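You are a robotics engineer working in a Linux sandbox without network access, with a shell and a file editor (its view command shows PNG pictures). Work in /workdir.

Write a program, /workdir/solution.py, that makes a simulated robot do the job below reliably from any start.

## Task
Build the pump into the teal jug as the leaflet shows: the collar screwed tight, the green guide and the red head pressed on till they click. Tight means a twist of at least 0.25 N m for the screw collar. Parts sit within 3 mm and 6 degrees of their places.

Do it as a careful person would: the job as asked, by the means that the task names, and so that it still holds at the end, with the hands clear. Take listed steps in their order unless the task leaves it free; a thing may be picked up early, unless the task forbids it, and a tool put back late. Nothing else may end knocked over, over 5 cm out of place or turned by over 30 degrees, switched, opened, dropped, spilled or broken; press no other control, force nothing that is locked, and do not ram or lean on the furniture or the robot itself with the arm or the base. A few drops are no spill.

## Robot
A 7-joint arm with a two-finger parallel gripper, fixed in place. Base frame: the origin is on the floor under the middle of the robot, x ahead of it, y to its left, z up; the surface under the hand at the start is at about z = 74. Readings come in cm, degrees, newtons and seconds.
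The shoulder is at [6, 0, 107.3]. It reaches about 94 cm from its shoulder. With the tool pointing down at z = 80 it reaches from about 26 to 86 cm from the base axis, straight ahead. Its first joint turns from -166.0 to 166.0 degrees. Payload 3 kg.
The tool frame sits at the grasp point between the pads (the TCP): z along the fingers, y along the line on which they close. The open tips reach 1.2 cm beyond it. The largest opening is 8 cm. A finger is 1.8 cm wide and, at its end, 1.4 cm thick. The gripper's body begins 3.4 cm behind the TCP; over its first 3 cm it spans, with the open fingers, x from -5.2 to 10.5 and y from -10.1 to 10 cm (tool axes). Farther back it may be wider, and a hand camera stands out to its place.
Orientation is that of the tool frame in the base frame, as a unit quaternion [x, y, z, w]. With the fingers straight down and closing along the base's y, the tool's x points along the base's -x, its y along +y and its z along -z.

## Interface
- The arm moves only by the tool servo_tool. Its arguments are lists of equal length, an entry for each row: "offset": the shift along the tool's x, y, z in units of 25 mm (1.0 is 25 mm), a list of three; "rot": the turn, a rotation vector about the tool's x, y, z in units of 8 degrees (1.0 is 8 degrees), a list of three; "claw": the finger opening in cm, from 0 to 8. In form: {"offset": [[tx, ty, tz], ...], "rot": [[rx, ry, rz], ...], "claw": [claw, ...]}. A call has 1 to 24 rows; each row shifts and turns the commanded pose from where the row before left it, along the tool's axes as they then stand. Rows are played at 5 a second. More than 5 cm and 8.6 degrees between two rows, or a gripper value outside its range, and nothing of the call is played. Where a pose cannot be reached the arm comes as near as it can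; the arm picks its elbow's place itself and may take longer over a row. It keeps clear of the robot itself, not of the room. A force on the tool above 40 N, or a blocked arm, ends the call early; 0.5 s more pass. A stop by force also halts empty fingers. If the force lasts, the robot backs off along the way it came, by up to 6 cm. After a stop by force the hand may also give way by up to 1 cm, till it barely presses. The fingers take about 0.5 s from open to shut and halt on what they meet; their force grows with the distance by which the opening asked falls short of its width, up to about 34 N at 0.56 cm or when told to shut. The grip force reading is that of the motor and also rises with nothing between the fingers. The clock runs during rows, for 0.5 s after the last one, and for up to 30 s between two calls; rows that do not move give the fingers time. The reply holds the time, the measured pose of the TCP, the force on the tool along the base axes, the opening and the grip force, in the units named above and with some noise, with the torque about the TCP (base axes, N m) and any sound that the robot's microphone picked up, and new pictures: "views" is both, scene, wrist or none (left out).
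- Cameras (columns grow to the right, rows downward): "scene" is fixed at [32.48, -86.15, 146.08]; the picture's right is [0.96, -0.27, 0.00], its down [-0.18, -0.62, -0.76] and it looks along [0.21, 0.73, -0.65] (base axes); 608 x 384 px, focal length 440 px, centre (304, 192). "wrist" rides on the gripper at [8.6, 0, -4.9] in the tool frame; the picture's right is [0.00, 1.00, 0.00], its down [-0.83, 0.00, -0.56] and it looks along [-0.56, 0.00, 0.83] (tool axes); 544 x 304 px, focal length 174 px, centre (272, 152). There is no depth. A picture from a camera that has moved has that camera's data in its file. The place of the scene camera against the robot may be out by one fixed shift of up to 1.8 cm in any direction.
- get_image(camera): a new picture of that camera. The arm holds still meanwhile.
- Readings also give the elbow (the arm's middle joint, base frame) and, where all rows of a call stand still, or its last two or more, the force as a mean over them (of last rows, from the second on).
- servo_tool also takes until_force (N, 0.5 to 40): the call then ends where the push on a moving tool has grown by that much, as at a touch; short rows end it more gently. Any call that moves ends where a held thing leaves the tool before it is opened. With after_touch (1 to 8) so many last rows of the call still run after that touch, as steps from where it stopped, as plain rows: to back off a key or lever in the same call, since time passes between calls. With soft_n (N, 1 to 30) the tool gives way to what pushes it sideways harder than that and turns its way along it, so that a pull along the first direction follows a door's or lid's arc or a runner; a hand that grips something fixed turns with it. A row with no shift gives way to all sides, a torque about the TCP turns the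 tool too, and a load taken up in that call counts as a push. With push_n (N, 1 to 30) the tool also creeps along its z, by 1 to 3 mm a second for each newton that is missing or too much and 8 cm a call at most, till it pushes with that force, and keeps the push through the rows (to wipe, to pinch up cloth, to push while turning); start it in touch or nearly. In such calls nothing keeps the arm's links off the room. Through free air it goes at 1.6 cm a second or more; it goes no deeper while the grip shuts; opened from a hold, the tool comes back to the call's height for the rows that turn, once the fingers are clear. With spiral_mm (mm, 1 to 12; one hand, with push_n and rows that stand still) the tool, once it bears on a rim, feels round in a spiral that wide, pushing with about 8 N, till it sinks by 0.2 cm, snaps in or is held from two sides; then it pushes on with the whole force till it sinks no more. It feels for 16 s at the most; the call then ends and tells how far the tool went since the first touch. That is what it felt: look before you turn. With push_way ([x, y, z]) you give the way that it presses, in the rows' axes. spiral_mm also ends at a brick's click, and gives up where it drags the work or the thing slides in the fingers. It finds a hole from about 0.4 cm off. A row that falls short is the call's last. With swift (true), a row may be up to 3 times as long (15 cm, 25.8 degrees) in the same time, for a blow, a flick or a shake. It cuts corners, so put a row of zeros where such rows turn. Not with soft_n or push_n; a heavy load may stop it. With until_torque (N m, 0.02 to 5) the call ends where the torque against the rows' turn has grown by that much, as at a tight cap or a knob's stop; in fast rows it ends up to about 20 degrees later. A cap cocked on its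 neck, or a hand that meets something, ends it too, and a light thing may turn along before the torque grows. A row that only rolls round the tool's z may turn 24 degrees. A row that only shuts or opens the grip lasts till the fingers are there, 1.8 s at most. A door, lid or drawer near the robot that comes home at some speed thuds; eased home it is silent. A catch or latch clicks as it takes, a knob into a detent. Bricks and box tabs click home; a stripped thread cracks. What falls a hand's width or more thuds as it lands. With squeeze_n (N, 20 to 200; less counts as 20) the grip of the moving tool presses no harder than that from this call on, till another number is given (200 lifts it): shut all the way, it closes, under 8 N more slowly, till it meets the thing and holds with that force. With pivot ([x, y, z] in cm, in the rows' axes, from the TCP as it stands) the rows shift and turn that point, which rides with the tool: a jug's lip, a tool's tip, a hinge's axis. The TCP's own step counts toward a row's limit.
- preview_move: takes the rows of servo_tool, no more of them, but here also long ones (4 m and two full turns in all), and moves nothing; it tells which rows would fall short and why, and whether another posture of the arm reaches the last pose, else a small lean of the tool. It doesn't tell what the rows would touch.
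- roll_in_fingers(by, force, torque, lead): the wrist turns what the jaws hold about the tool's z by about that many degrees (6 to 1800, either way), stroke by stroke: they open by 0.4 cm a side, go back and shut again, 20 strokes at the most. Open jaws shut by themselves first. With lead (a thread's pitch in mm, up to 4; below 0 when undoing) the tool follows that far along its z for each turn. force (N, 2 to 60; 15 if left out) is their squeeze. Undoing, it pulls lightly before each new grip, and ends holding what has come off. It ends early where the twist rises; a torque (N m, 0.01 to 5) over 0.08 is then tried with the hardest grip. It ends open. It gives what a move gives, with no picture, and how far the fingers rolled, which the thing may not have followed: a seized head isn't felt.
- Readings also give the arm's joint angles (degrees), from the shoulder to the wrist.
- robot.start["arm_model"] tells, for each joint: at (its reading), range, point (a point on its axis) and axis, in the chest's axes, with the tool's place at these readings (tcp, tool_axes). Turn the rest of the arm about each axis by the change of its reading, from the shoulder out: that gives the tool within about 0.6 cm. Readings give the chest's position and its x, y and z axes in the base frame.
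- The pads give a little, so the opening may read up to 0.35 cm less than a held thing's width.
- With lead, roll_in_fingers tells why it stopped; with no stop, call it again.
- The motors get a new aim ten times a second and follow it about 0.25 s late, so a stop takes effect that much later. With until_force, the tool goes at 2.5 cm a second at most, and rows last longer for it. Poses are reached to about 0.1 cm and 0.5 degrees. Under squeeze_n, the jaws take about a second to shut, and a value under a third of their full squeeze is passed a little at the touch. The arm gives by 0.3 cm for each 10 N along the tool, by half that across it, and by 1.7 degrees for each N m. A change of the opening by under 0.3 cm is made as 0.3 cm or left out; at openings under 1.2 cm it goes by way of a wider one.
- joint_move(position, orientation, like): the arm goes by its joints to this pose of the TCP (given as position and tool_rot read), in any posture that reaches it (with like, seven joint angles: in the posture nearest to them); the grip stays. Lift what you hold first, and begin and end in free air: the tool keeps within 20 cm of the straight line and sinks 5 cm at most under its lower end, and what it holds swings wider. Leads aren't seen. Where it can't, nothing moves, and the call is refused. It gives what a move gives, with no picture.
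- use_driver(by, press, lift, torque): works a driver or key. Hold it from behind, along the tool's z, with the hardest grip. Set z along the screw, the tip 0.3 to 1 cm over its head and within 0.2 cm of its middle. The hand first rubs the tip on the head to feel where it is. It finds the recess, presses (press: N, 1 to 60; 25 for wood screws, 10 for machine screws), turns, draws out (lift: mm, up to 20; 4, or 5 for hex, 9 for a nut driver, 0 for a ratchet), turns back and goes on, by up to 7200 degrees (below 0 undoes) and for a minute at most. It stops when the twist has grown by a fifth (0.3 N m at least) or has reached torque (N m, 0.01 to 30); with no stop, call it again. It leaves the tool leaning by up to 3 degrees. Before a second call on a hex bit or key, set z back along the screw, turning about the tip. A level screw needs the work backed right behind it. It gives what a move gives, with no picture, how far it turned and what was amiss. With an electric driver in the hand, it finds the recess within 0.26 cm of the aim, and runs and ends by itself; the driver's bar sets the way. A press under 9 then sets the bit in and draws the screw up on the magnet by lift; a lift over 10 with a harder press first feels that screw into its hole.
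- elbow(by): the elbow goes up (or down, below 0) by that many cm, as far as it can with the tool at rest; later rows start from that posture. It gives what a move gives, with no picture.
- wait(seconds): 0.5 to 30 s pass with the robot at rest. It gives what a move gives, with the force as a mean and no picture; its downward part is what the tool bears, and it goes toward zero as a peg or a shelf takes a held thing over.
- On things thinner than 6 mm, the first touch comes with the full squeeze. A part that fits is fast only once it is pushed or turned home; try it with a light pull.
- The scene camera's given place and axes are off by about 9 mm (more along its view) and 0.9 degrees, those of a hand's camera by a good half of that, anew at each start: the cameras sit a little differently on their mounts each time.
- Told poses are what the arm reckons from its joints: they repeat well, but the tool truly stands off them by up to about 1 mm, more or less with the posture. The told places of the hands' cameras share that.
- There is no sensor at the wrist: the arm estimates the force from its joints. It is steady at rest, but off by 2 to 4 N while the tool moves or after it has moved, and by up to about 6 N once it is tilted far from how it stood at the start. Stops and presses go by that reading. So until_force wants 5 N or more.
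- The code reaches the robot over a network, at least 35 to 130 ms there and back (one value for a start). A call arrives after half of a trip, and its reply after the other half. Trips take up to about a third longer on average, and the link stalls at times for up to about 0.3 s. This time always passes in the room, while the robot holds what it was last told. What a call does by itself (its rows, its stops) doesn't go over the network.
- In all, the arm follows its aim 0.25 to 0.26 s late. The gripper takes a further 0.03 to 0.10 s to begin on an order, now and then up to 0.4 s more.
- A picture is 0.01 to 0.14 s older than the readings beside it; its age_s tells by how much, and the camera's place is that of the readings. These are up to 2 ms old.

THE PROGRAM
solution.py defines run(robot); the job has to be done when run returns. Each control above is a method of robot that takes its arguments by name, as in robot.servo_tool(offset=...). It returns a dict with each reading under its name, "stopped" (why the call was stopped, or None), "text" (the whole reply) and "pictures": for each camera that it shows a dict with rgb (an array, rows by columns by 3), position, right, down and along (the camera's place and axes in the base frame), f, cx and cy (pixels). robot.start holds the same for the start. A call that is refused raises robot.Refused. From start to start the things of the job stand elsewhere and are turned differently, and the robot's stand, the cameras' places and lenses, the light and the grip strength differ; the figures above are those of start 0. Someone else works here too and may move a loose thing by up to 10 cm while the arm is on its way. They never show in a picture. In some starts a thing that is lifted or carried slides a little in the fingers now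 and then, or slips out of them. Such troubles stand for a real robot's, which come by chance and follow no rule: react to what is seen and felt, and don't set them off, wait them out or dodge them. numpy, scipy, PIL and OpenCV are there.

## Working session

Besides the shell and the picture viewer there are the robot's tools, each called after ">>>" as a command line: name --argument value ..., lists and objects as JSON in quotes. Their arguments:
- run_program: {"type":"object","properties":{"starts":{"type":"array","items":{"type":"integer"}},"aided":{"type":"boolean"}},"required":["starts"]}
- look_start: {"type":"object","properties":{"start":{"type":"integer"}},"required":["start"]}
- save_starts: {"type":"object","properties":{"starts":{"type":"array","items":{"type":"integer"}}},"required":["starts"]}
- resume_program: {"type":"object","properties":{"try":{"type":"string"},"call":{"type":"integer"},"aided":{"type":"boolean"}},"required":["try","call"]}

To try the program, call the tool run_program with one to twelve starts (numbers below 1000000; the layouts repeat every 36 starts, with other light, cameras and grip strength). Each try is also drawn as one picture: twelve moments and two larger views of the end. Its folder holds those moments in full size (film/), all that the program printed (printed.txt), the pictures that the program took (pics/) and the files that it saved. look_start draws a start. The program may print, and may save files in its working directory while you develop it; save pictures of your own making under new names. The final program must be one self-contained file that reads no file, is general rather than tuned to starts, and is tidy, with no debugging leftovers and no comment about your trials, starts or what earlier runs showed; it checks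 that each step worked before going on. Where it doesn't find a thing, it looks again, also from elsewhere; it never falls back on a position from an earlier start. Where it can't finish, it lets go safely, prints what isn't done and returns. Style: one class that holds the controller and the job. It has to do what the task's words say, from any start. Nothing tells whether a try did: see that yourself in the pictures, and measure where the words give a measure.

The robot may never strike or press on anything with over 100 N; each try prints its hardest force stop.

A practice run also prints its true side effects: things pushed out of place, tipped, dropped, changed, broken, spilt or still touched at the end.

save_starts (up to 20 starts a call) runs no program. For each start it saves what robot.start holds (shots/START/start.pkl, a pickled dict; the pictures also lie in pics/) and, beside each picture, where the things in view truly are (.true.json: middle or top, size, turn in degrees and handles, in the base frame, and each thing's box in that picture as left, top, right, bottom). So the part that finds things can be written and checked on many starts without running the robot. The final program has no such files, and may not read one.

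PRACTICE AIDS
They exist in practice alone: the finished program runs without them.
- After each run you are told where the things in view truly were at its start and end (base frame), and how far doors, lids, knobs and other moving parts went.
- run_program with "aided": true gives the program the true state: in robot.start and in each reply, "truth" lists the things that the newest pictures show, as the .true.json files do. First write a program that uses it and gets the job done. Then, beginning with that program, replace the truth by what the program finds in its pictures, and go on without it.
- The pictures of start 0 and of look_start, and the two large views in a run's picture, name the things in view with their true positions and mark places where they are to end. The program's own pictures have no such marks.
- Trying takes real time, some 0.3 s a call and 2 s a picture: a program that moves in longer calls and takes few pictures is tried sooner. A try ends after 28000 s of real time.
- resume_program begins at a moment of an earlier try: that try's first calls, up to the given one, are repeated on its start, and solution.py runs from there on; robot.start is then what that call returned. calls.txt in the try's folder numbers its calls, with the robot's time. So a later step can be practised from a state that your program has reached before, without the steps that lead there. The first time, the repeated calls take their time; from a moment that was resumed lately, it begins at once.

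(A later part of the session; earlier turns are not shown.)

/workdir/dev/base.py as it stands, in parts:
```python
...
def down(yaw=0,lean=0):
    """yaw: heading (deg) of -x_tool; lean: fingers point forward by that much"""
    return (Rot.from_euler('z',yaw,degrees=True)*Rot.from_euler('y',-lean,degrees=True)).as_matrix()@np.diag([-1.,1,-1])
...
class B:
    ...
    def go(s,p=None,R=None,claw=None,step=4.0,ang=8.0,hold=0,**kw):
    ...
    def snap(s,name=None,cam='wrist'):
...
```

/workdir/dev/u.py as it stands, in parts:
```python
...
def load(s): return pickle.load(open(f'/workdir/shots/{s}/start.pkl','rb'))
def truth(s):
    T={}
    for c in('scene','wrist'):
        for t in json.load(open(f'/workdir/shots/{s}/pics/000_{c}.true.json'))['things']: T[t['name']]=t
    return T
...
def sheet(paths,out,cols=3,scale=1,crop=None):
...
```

View /workdir/dev/m.png

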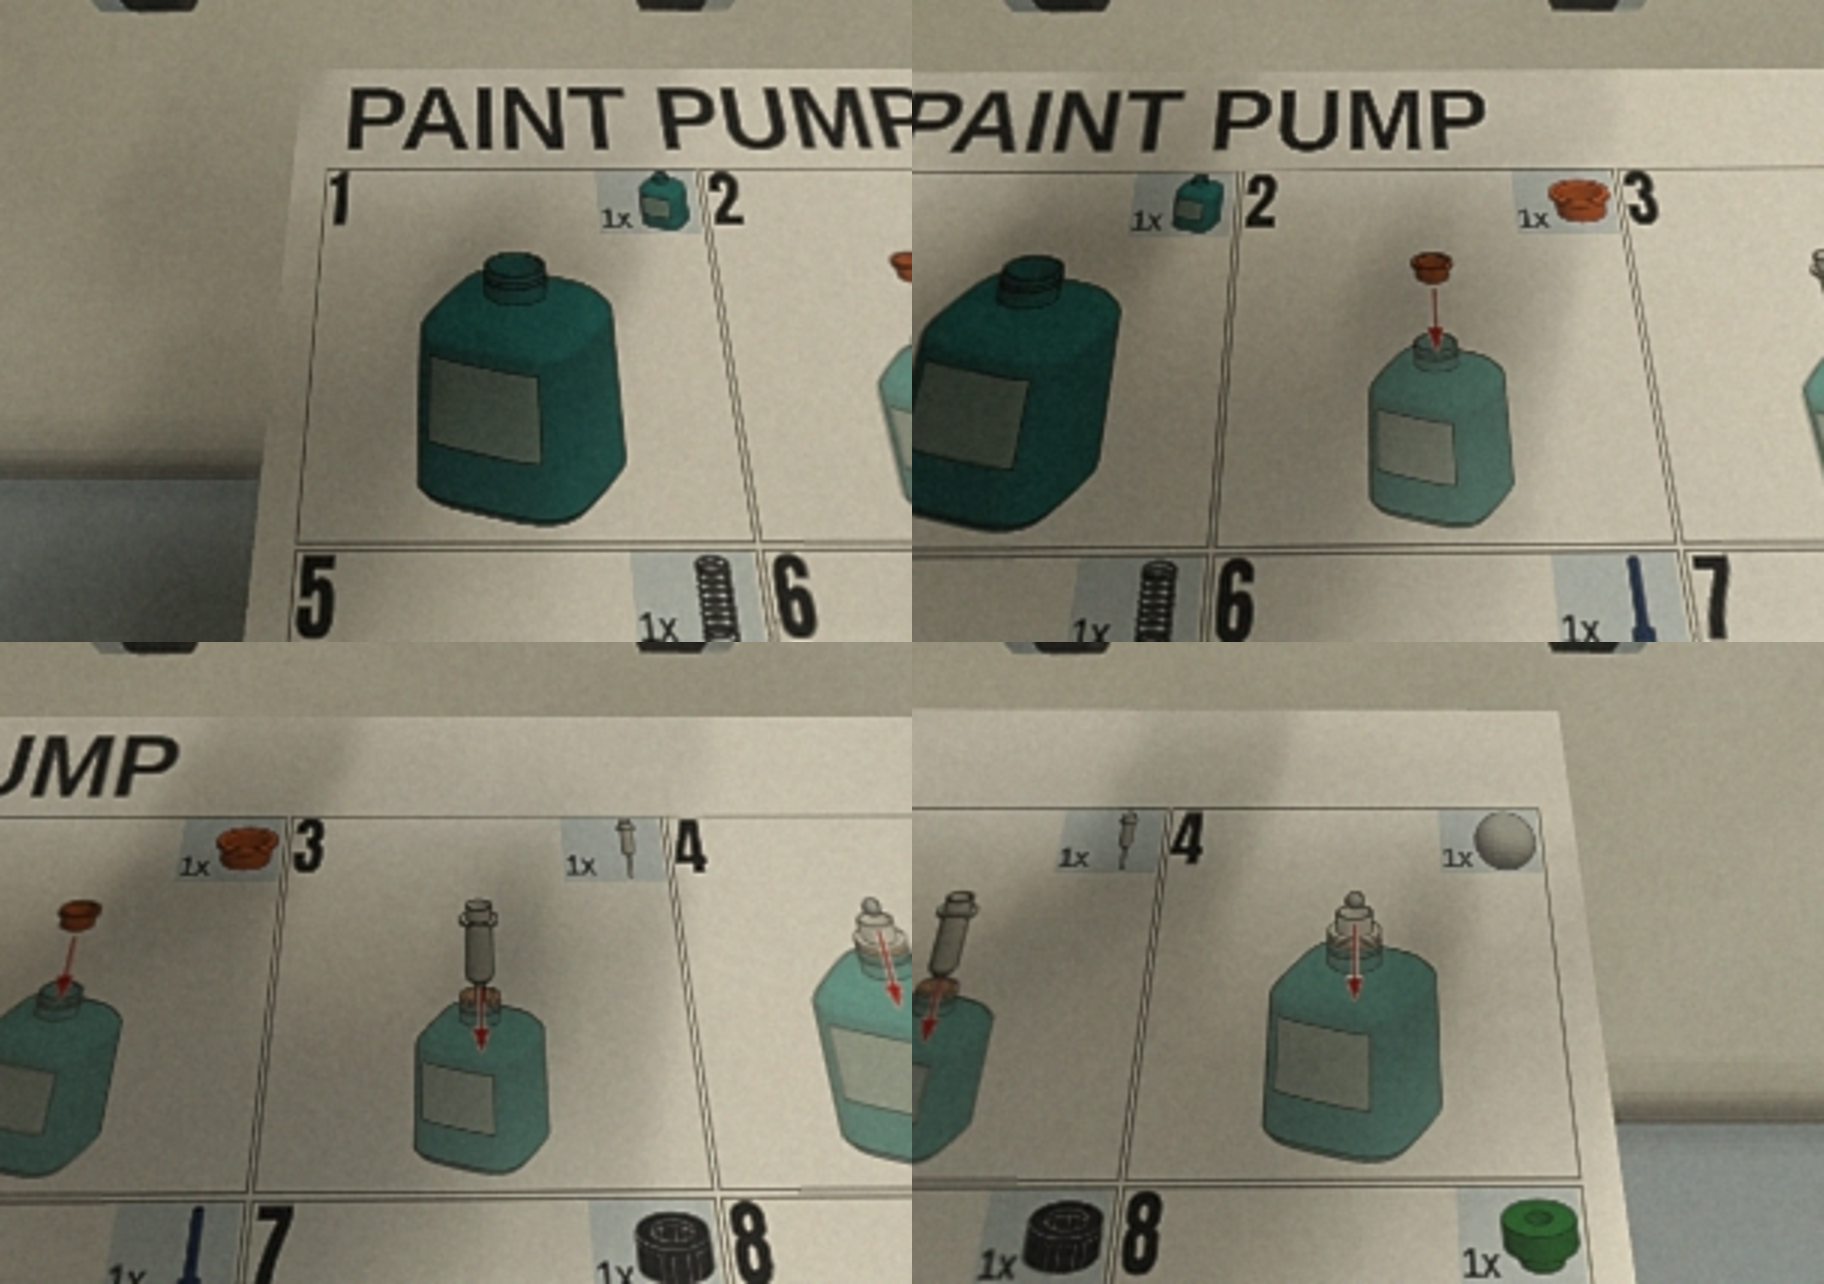

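View /workdir/dev/m1.png

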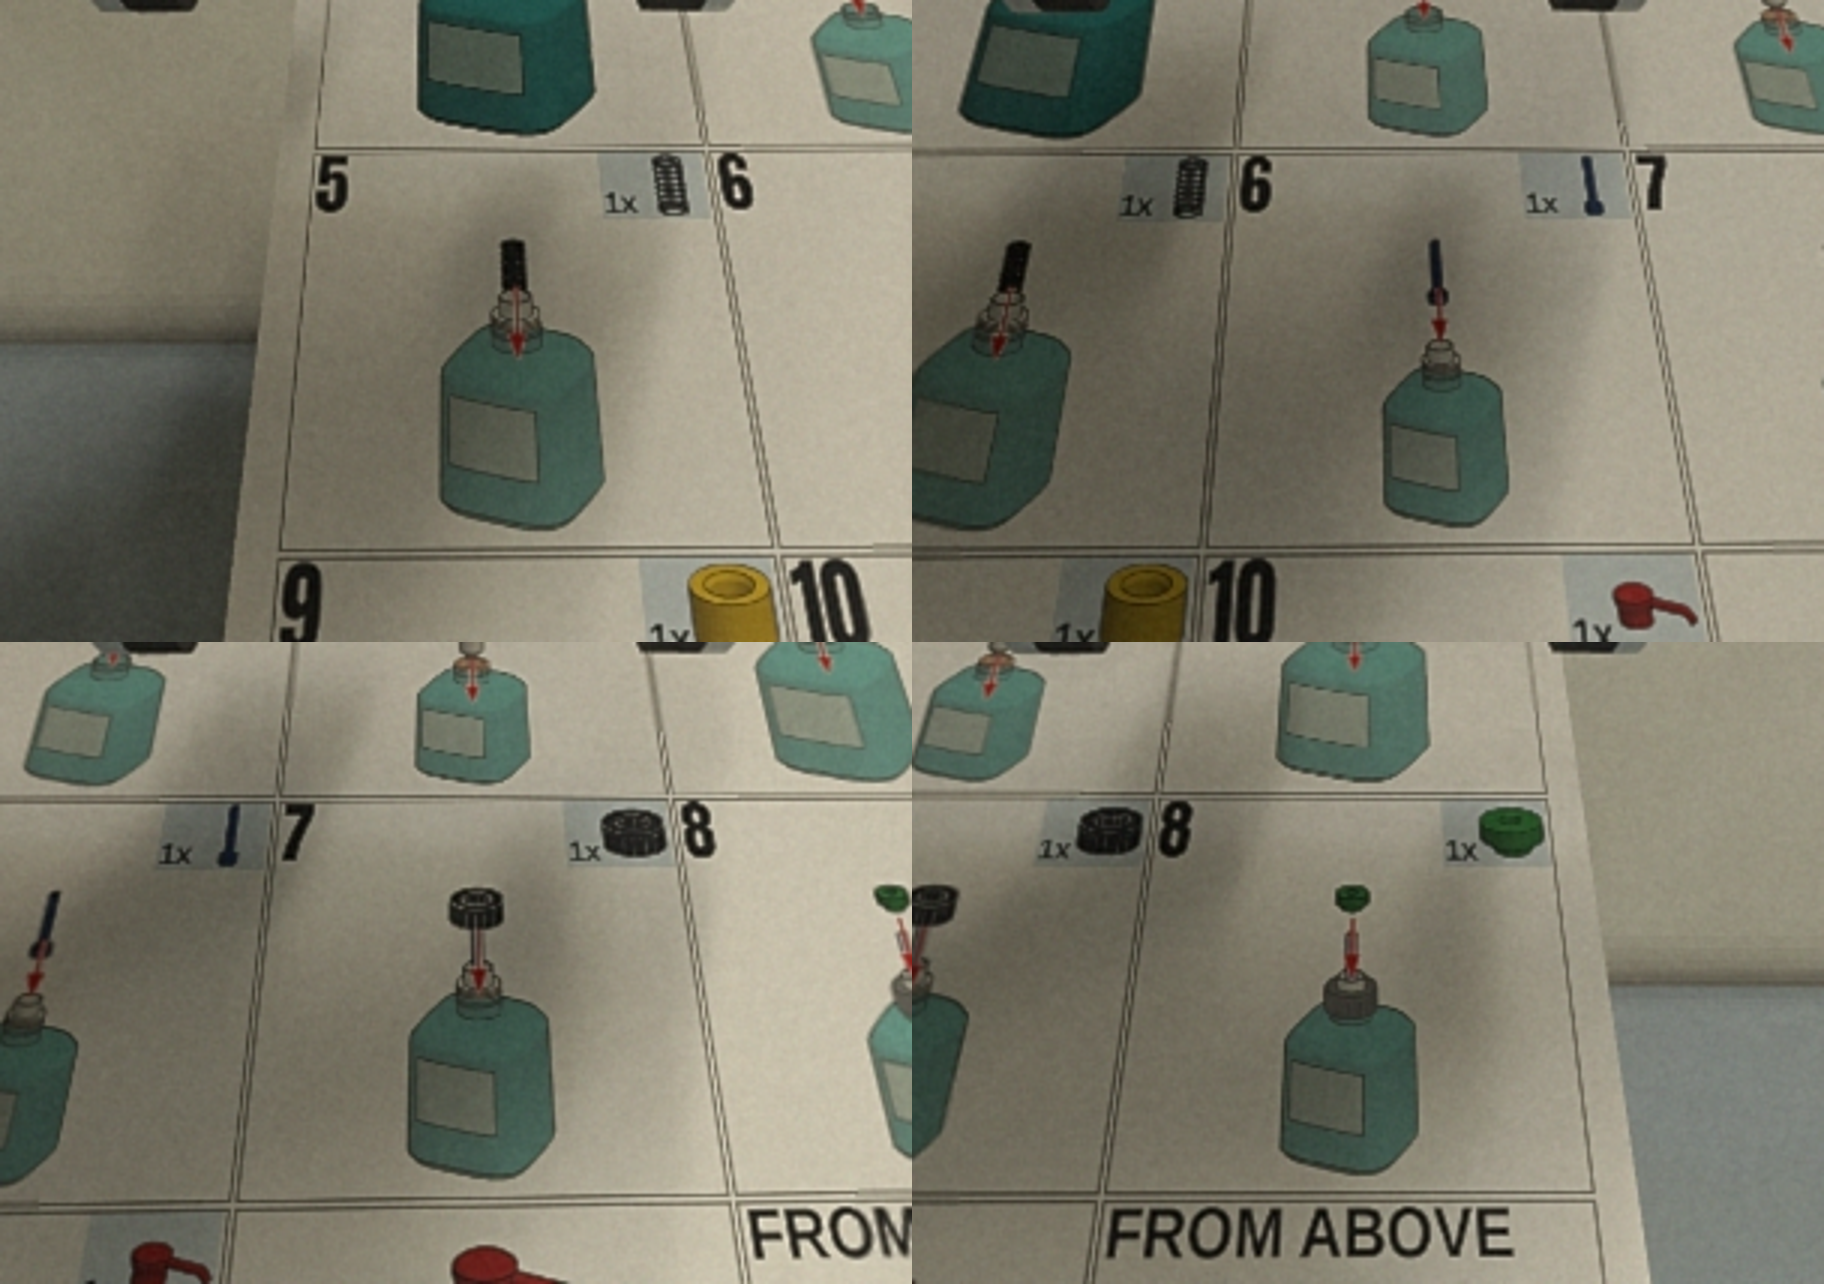

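View /workdir/dev/m2.png

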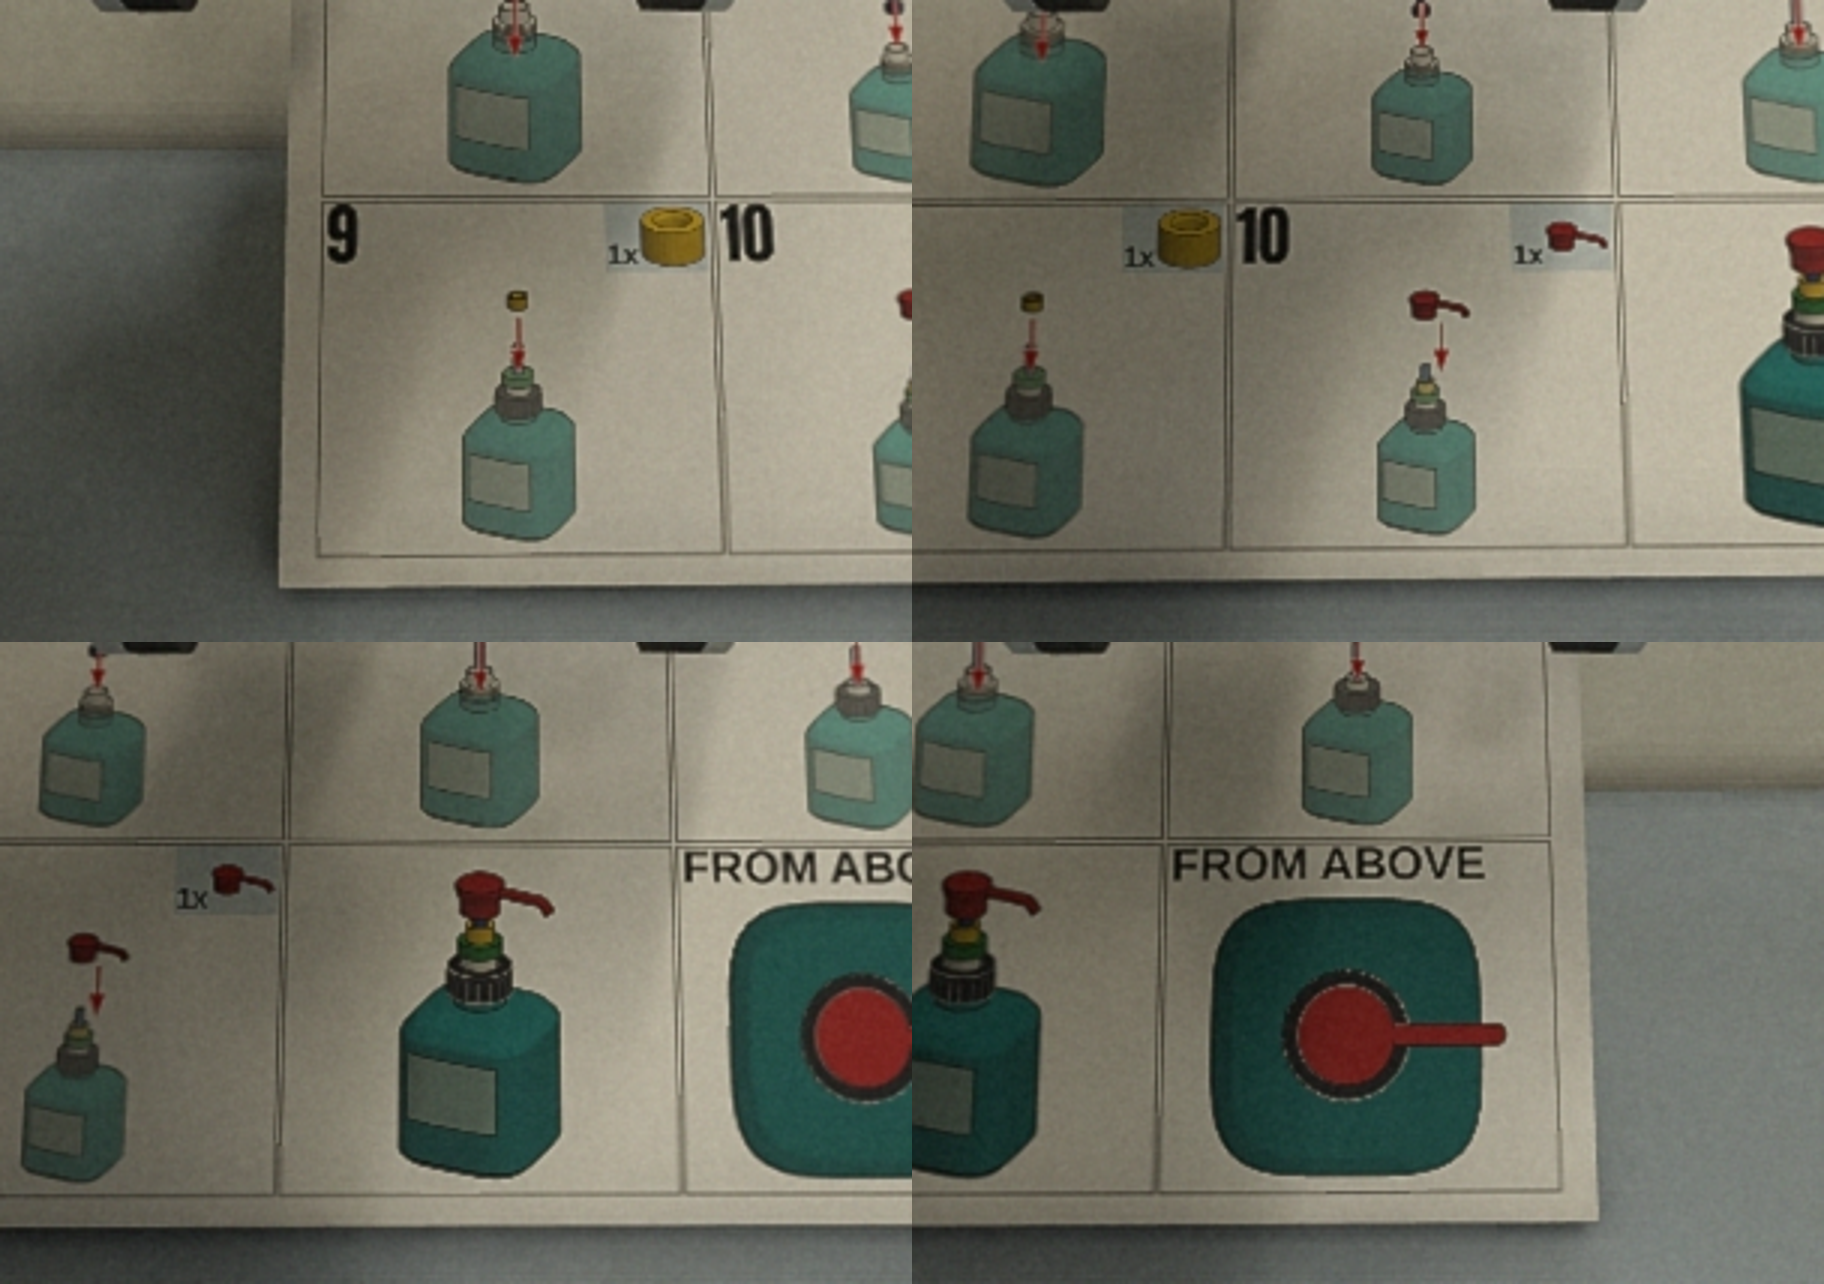

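```bash
cd /workdir; cat > solution.py <<'E'
import sys, os
sys.path.insert(0,'/workdir/dev')
from base import *
def run(robot):
    b=B(robot)
    T={t['name']:np.array(t['centre']) for t in robot.start['truth']}
    def at(name,tag,yaw,dz,back=0,lean=0,c=None):
        c=T[name] if c is None else np.array(c)
        R=down(yaw,lean)
        p=np.array([c[0],c[1],74+dz])-back*np.array([np.cos(np.radians(yaw)),np.sin(np.radians(yaw)),0])
        b.go([b.p[0],b.p[1],max(b.p[2],98)]); b.go([p[0],p[1],max(98,p[2])],R); b.go(p,R); b.go(p,R,hold=1)
        print(tag,p,b.p); b.snap(tag)
    b.go(claw=8,hold=1)
    at('dose ring','ring_a',0,2.0,0)
    at('dose ring','ring_b',0,2.0,-7)
    at('pump head','head_a',90,3.0,2)
    at('pump head','head_b',-45,4.0,-6,c=[57,-8,0])
    at('screw collar','collar_a',0,3.5,0)
    at('screw collar','collar_b',90,3.5,-7.5)
    at('pump barrel','barrel_a',0,5,-5)
    at('pump barrel','barrel_b',-90,2.5,7)
    at('pump piston','piston_a',0,5,2)
    at('neck seal','seal_a',-90,8,-7)
    at('neck seal','seal_b',-60,2,2)
    at('pump spring','spring_a',0,6,3)
    at('teal quart jug','jug_a',0,15,0)
    at('teal quart jug','jug_b',0,16,-8.6)
    at('teal quart jug','jug_c',0,13,4)
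    at('stem guide','guide_a',90,11,-5)
    at('x','stand_a',0,11,-6,c=[68.5,38,0])
    at('x','stand_b',60,11,2,c=[68.5,34,0])
    b.go([b.p[0],b.p[1],100])
E
```

```text
(no output)
```

>>> run_program --starts '[10]' --aided true

```text
start 10: the program ran to its end; ended at 116 s after 92 calls; force stops 0; side effects: none; picture: runs/005_start10/film.png
truly, at the start (base frame, cm): neck seal middle [57.0, 26.3, 74.7], turned 136.0 degrees; pump barrel middle [42.9, 31.4, 75.3], turned 90.0 degrees; valve ball middle [46.4, 3.0, 74.6], turned 7.0 degrees; pump spring middle [63.4, 33.1, 76.0], turned 124.0 degrees; pump piston middle [49.5, 21.6, 77.5], turned 104.0 degrees; dose ring middle [55.7, -15.0, 74.6], turned -119.0 degrees; screw collar middle [44.3, 7.7, 75.0], turned 167.0 degrees; stem guide middle [73.0, 7.9, 74.8], turned -101.0 degrees; pump head middle [59.7, -4.7, 75.2], turned -173.0 degrees; teal quart jug middle [61.8, 10.0, 81.0], turned -90.0 degrees
truly, at the end (base frame, cm): neck seal middle [57.0, 26.3, 74.7], turned 136.0 degrees; pump barrel middle [42.9, 31.4, 75.3], turned 90.0 degrees; pump spring middle [63.4, 33.1, 76.0], turned 124.0 degrees; pump piston middle [49.5, 21.6, 77.5], turned 104.0 degrees; dose ring middle [55.7, -15.0, 74.6], turned -119.0 degrees; screw collar middle [44.3, 7.7, 75.0], turned 167.0 degrees; stem guide middle [73.0, 7.9, 74.8], turned -101.0 degrees; pump head middle [59.7, -4.7, 75.2], turned -173.0 degrees; teal quart jug middle [61.8, 10.0, 81.0], turned -90.0 degrees; pump leaflet middle [88.3, 11.9, 87.3], turned -90.0 degrees
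ring_a [ 55.7 -15.   76. ] [ 55.65 -15.03  75.94]
ring_b [ 62.7 -15.   76. ] [ 62.71 -14.99  76.  ]
head_a [59.7 -6.7 77. ] [59.7  -6.65 77.06]
head_b [ 61.24264069 -12.24264069  78.        ] [ 61.22 -12.2   77.99]
collar_a [44.3  7.7 77.5] [44.39  7.74 77.52]
collar_b [44.3 15.2 77.5] [44.23 15.15 77.51]
barrel_a [47.9 31.4 79. ] [47.85 31.35 79.07]
barrel_b [42.9 38.4 76.5] [42.91 38.43 76.55]
piston_a [47.5 21.6 79. ] [47.48 21.56 79.03]
seal_a [57.  19.3 82. ] [56.94 19.   91.06]
seal_b [56.         28.03205081 76.        ] [56.22 27.85 79.76]
spring_a [60.4 33.1 80. ] [60.37 33.07 79.94]
jug_a [61.8 10.  89. ] [61.75  9.97 89.06]
jug_b [70.4 10.  90. ] [70.31  9.95 90.09]
jug_c [57.8 10.  87. ] [57.8   9.92 86.98]
guide_a [73.  12.9 85. ] [73.06 12.91 84.97]
stand_a [74.5 38.  85. ] [74.17 30.38 97.63]
stand_b [67.5        32.26794919 85.        ] [67.51 32.26 84.97]
```

```bash
cd /workdir/dev; python3 -c "
from u import *
d='../runs/005_start10/'
def g(n): return np.array(Image.open(d+n+'.png'))[::-1,::-1].copy()
sheet([g(n) for n in 'ring_a ring_b head_a head_b collar_a collar_b barrel_a barrel_b piston_a'.split()],'m.png',cols=3,scale=1.2)
sheet([g(n) for n in 'seal_a seal_b spring_a jug_a jug_b jug_c guide_a stand_a stand_b'.split()],'m1.png',cols=3,scale=1.2)
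"
```

```text
(no output)
```

View /workdir/dev/m.png

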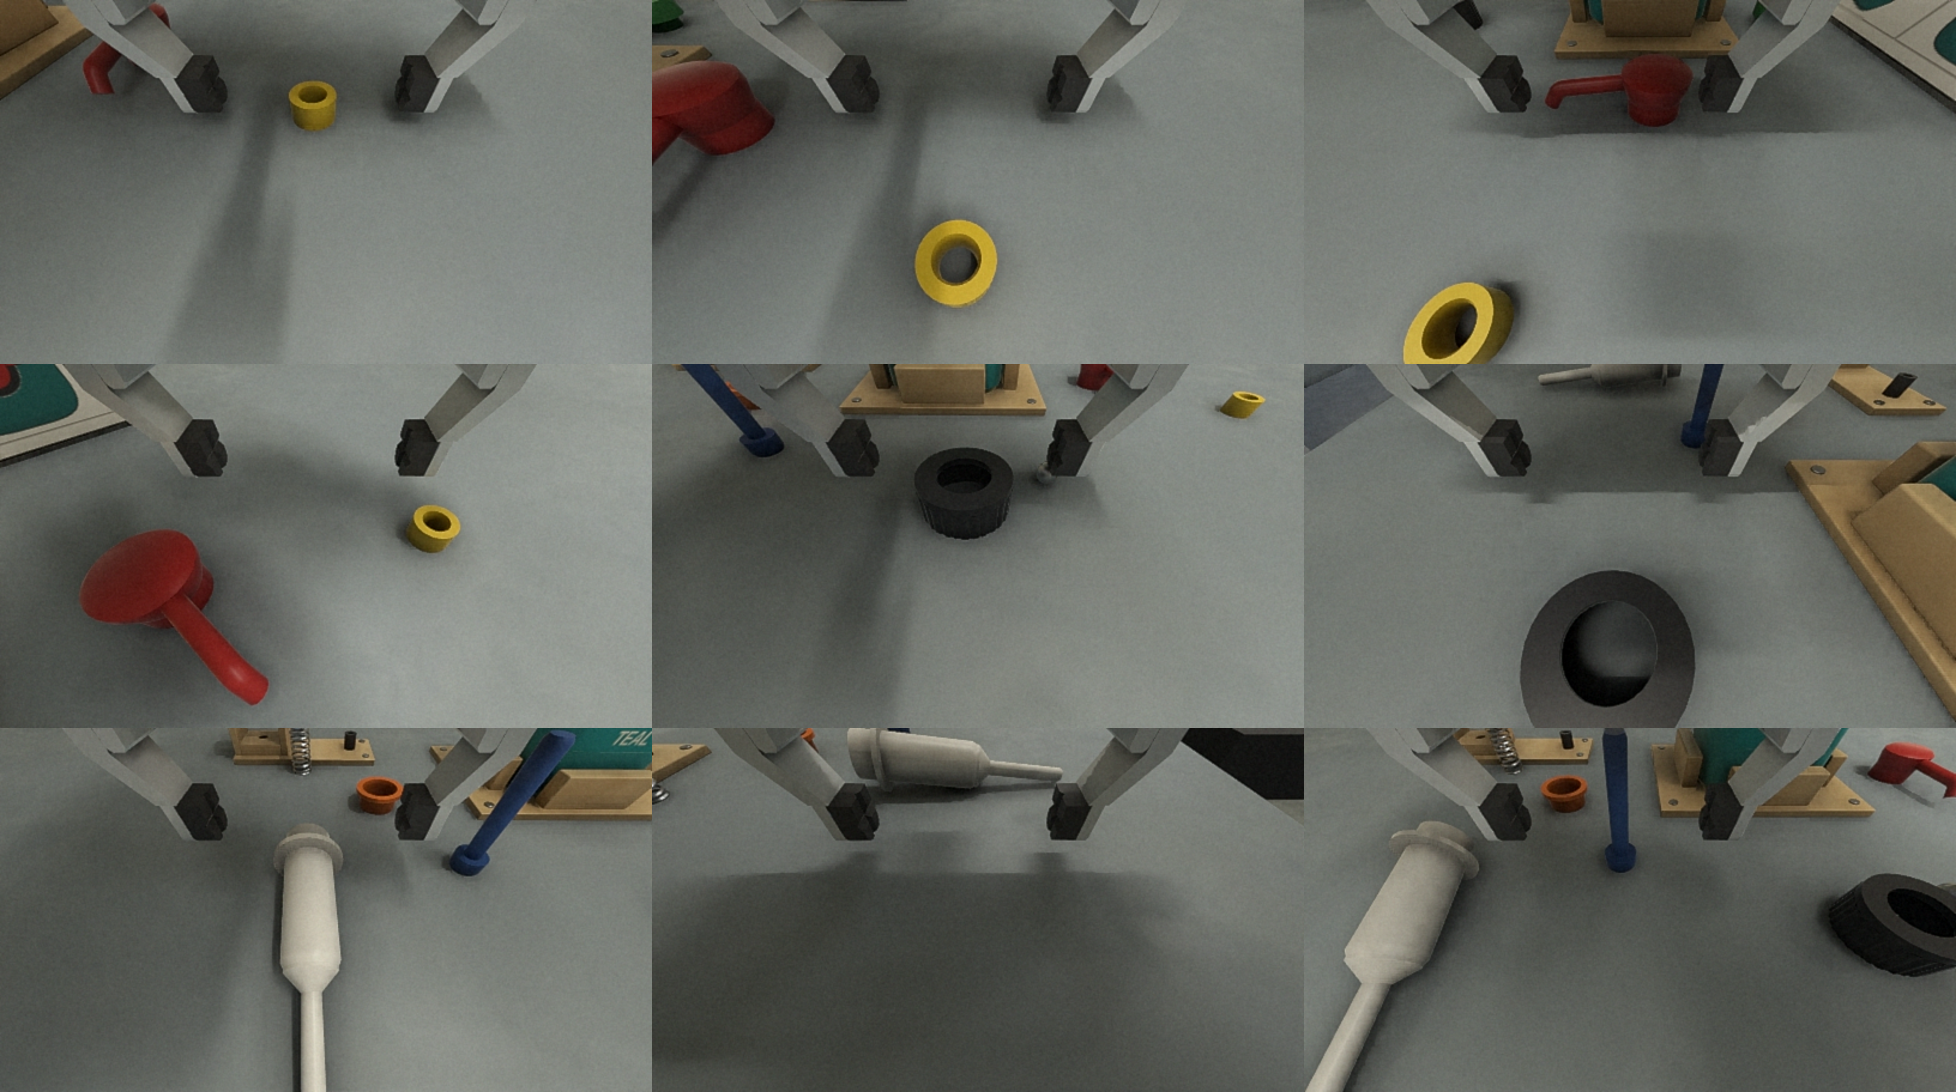

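View /workdir/dev/m1.png

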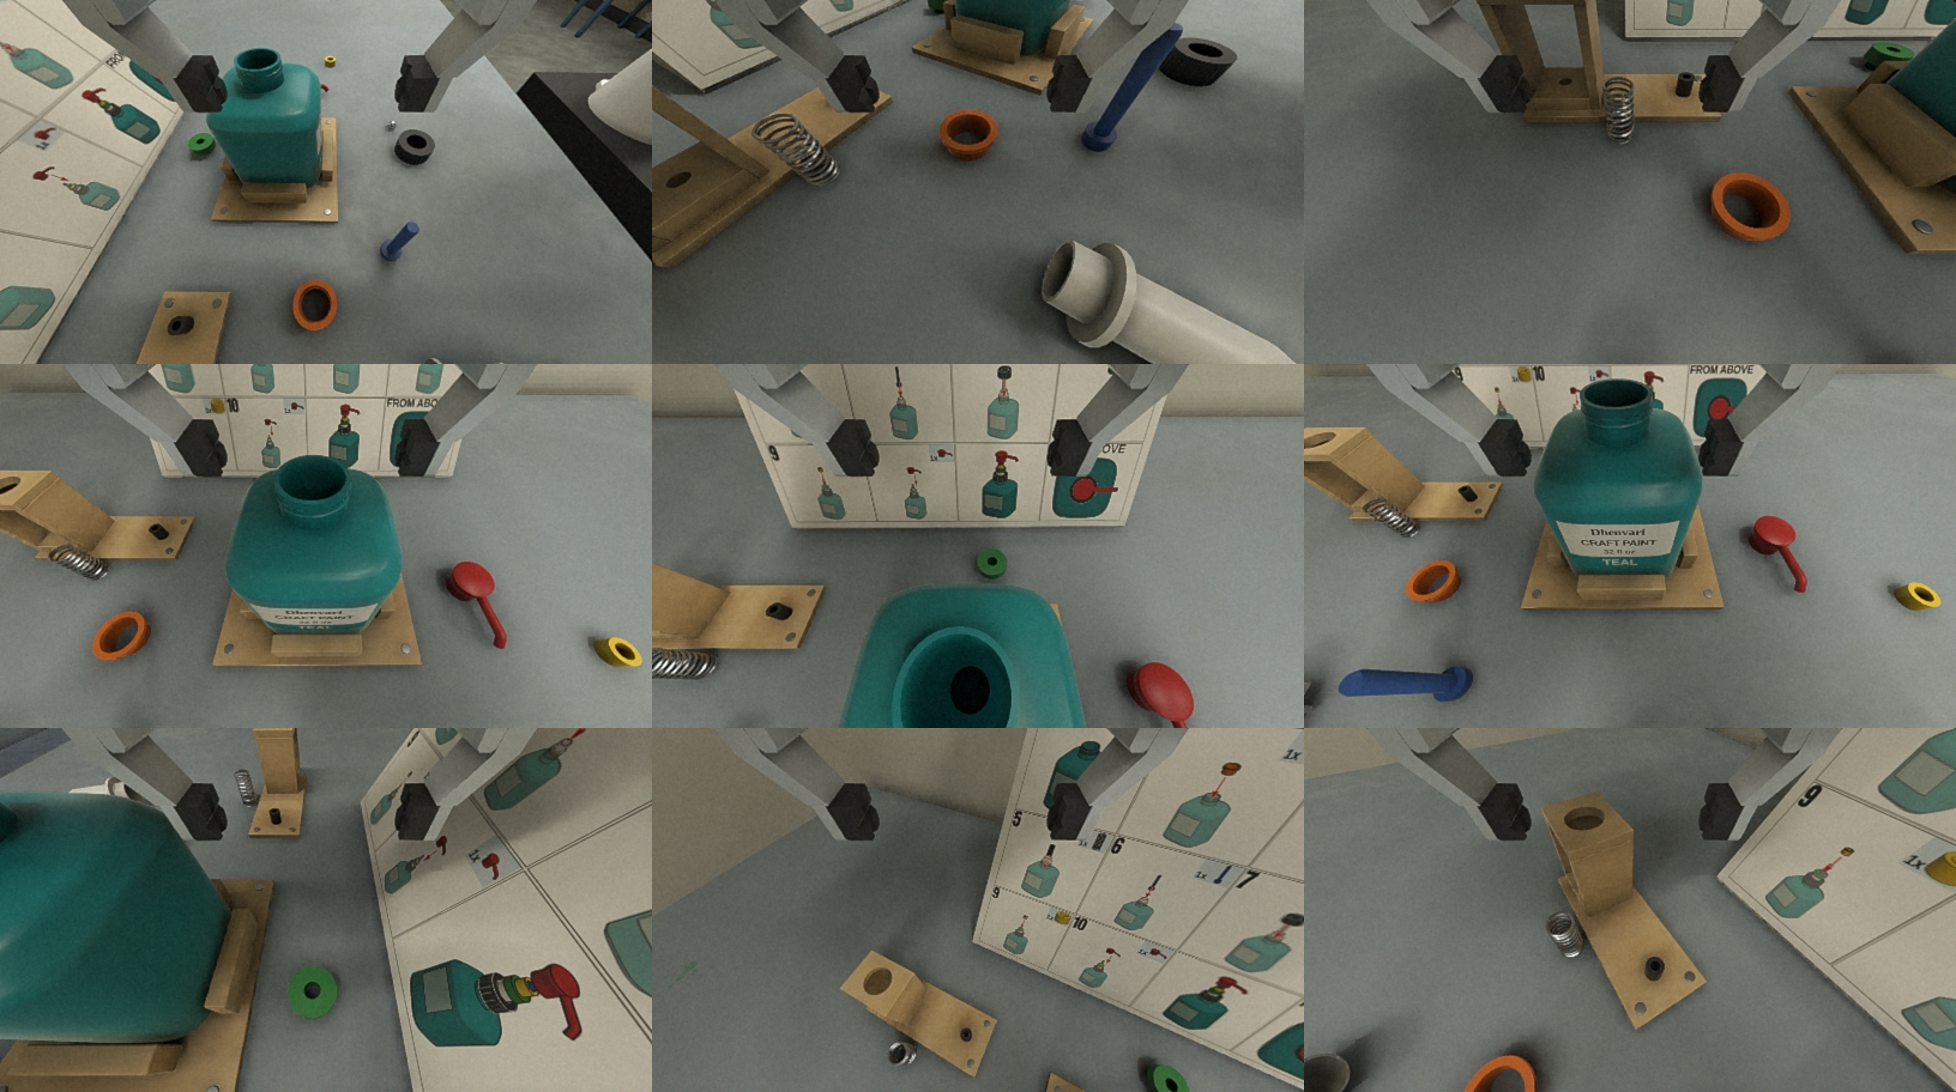

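```bash
cd /workdir/dev; python3 -c "
from u import *
d='../runs/005_start10/'
def g(n,cx,cy,w=55,k=4):
    a=np.array(Image.open(d+n+'.png'))[::-1,::-1].copy()
    m=Image.fromarray((255*(a/255.)**0.7).astype('uint8')).crop((int(cx/1.2-w),int(cy/1.2-w),int(cx/1.2+w),int(cy/1.2+w)))
    return np.array(m.resize((440,440),Image.BICUBIC))
sheet([g('ring_a',313,105,30),g('ring_b',305,262,45),g('head_a',316,95,70),g('ring_b',60,110,60),g('collar_a',312,130,50),g('piston_a',316,100,60),g('seal_b',318,135,35),g('seal_b',440,290,70),g('spring_a',314,110,40),g('jug_c',312,50,50),g('barrel_b',300,40,100),g('ring_a',200,85,40)],'m.png',cols=4)
"; python3 - <<'E'
import sys; sys.path.insert(0,'/workdir/dev')
from u import *
L=[]
for s in range(36):
    for n,t in truth(s).items():
        c=t['centre']; L.append((np.hypot(c[0]-6,c[1]),s,n,c))
for l in sorted(L)[::-1][:25]: print('%.1f'%l[0],l[1:])
print(sorted(L)[:3])
E
```

```text
87.9 (23, 'pump barrel', [68.6, -61.7, 75.3])
87.1 (22, 'dose ring', [62.6, 66.2, 74.6])
87.1 (17, 'neck seal', [88.8, 27.0, 74.7])
87.0 (25, 'dose ring', [88.9, 26.5, 74.6])
86.5 (22, 'stem guide', [73.5, 54.1, 74.8])
86.2 (6, 'pump spring', [72.3, 55.1, 76.0])
86.0 (18, 'pump barrel', [39.0, 79.4, 75.4])
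85.5 (25, 'stem guide', [91.4, 3.4, 74.8])
85.1 (33, 'pump head', [74.1, -51.0, 75.2])
84.9 (8, 'screw collar', [66.0, 60.1, 75.0])
84.3 (23, 'pump piston', [51.2, -71.2, 77.5])
84.1 (5, 'pump head', [67.3, -57.6, 75.2])
83.8 (21, 'pump piston', [81.1, 37.1, 77.5])
83.6 (14, 'pump piston', [43.5, 74.7, 77.5])
83.3 (8, 'dose ring', [70.5, 52.7, 74.6])
82.9 (24, 'pump spring', [64.7, 58.6, 76.0])
82.9 (4, 'pump spring', [78.9, 39.4, 76.0])
82.5 (1, 'neck seal', [45.7, 72.3, 74.7])
82.3 (11, 'pump barrel', [74.5, 45.6, 75.3])
81.9 (18, 'pump spring', [16.4, 81.2, 76.0])
81.5 (12, 'dose ring', [63.4, 57.8, 74.6])
81.3 (18, 'pump head', [76.3, 40.8, 75.2])
81.0 (7, 'dose ring', [57.1, 62.8, 74.6])
80.7 (24, 'neck seal', [71.8, 46.7, 74.7])
80.5 (9, 'pump spring', [78.5, 35.1, 76.0])
[(np.float64(37.21558813185679), 29, 'neck seal', [40.4, 14.2, 74.7]), (np.float64(37.652357163928), 3, 'pump barrel', [42.1, 10.7, 75.3]), (np.float64(37.8910279617748), 32, 'pump head', [43.7, -3.8, 75.2])]
```

View /workdir/dev/m.png

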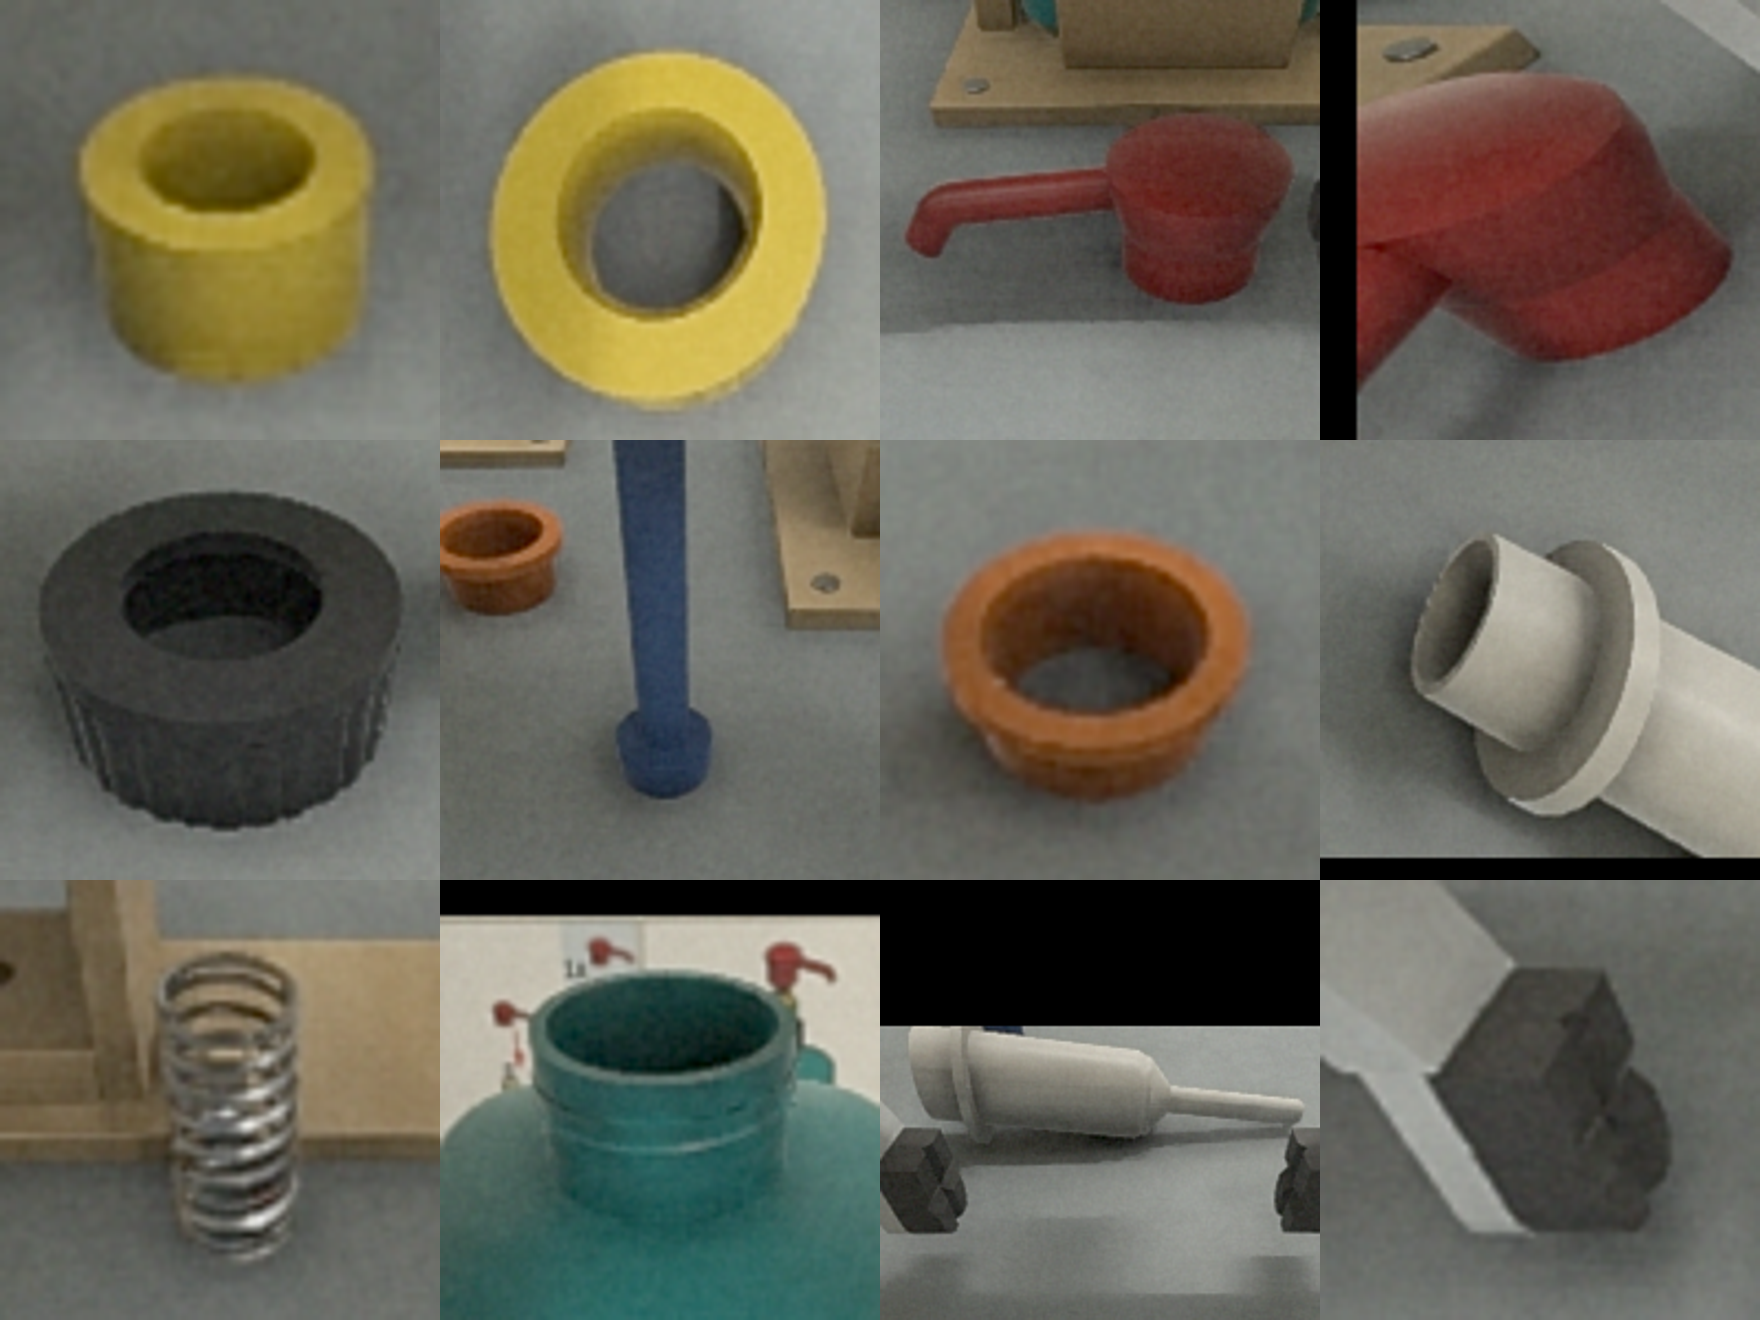

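```bash
cd /workdir/dev; cat > kin.py <<'E'
import numpy as np
from scipy.spatial.transform import Rotation as Rot
class Kin:
    def __init__(s,start):
        m=start['arm_model']; s.at=np.array(m['at']); s.rng=np.array(m['range']); s.pt=np.array(m['point'])+start['chest position']
        s.ax=np.array(m['axis']); s.ax/=np.linalg.norm(s.ax,axis=1)[:,None]
        s.tcp=np.array(m['tcp'])+start['chest position']; s.R=np.array(m['tool_axes']).T
    def fk(s,q):
        R=np.eye(3);t=np.zeros(3);P=[];A=[]
        for i in range(7):
            P.append(R@s.pt[i]+t);A.append(R@s.ax[i])
            Q=Rot.from_rotvec(s.ax[i]*np.radians(q[i]-s.at[i])).as_matrix()
            t=t+R@(s.pt[i]-Q@s.pt[i]);R=R@Q
        return R@s.tcp+t,R@s.R,np.array(P),np.array(A)
E
python3 -c "
from u import *; from kin import *
np.set_printoptions(precision=3,suppress=True)
for s in (10,0,3):
  k=Kin(load(s))
  for a in k.fk(np.zeros(7)): print(a)
k=Kin(load(10))
print(k.fk([21.2, 46.7, -2.0, 70.0, -32.2, 24.0, 45.1])[0],'87.6 29.05 102.77')
print(k.fk([-9.3, 39.2, 6.9, 101.2, -8.8, 9.8, 3.0])[0],'81.11 -2.98 88.99')
"
```

```text
[ -2.816  -0.003 198.   ]
[[ 1.  0. -0.]
 [-0.  1. -0.]
 [ 0.  0.  1.]]
[[  6.      0.    107.3  ]
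 [  6.      0.    107.3  ]
 [  6.002  -0.002 138.903]
 [ 14.244   0.    138.902]
 [  5.991  -0.011 177.305]
 [  5.991  -0.011 177.305]
 [ -2.813  -0.01  188.   ]]
[[ 0.  0.  1.]
 [-0.  1.  0.]
 [-0. -0.  1.]
 [-0.  1.  0.]
 [-0. -0.  1.]
 [ 0.  1.  0.]
 [-0. -0.  1.]]
[ -2.796  -0.008 198.004]
[[ 1. -0.  0.]
 [ 0.  1. -0.]
 [-0.  0.  1.]]
[[  6.     -0.01  107.31 ]
 [  6.     -0.01  107.31 ]
 [  5.998  -0.008 138.912]
 [ 14.251  -0.008 138.909]
 [  6.006  -0.015 177.31 ]
 [  6.006  -0.015 177.31 ]
 [ -2.792  -0.012 188.004]]
[[ 0.  0.  1.]
 [-0.  1.  0.]
 [-0.  0.  1.]
 [-0.  1. -0.]
 [ 0. -0.  1.]
 [-0.  1.  0.]
 [ 0. -0.  1.]]
[ -2.825   0.012 197.998]
[[ 1.  0. -0.]
 [-0.  1. -0.]
 [ 0.  0.  1.]]
[[  5.98    0.01  107.29 ]
 [  5.98    0.01  107.29 ]
 [  5.982   0.01  138.888]
 [ 14.228   0.005 138.894]
 [  5.974   0.011 177.296]
 [  5.974   0.011 177.296]
 [ -2.824   0.005 187.998]]
[[ 0.  0.  1.]
 [ 0.  1.  0.]
 [-0. -0.  1.]
 [ 0.  1. -0.]
 [-0. -0.  1.]
 [ 0.  1. -0.]
 [-0. -0.  1.]]
[ 87.594  29.086 102.739] 87.6 29.05 102.77
[81.119 -2.986 89.01 ] 81.11 -2.98 88.99
```

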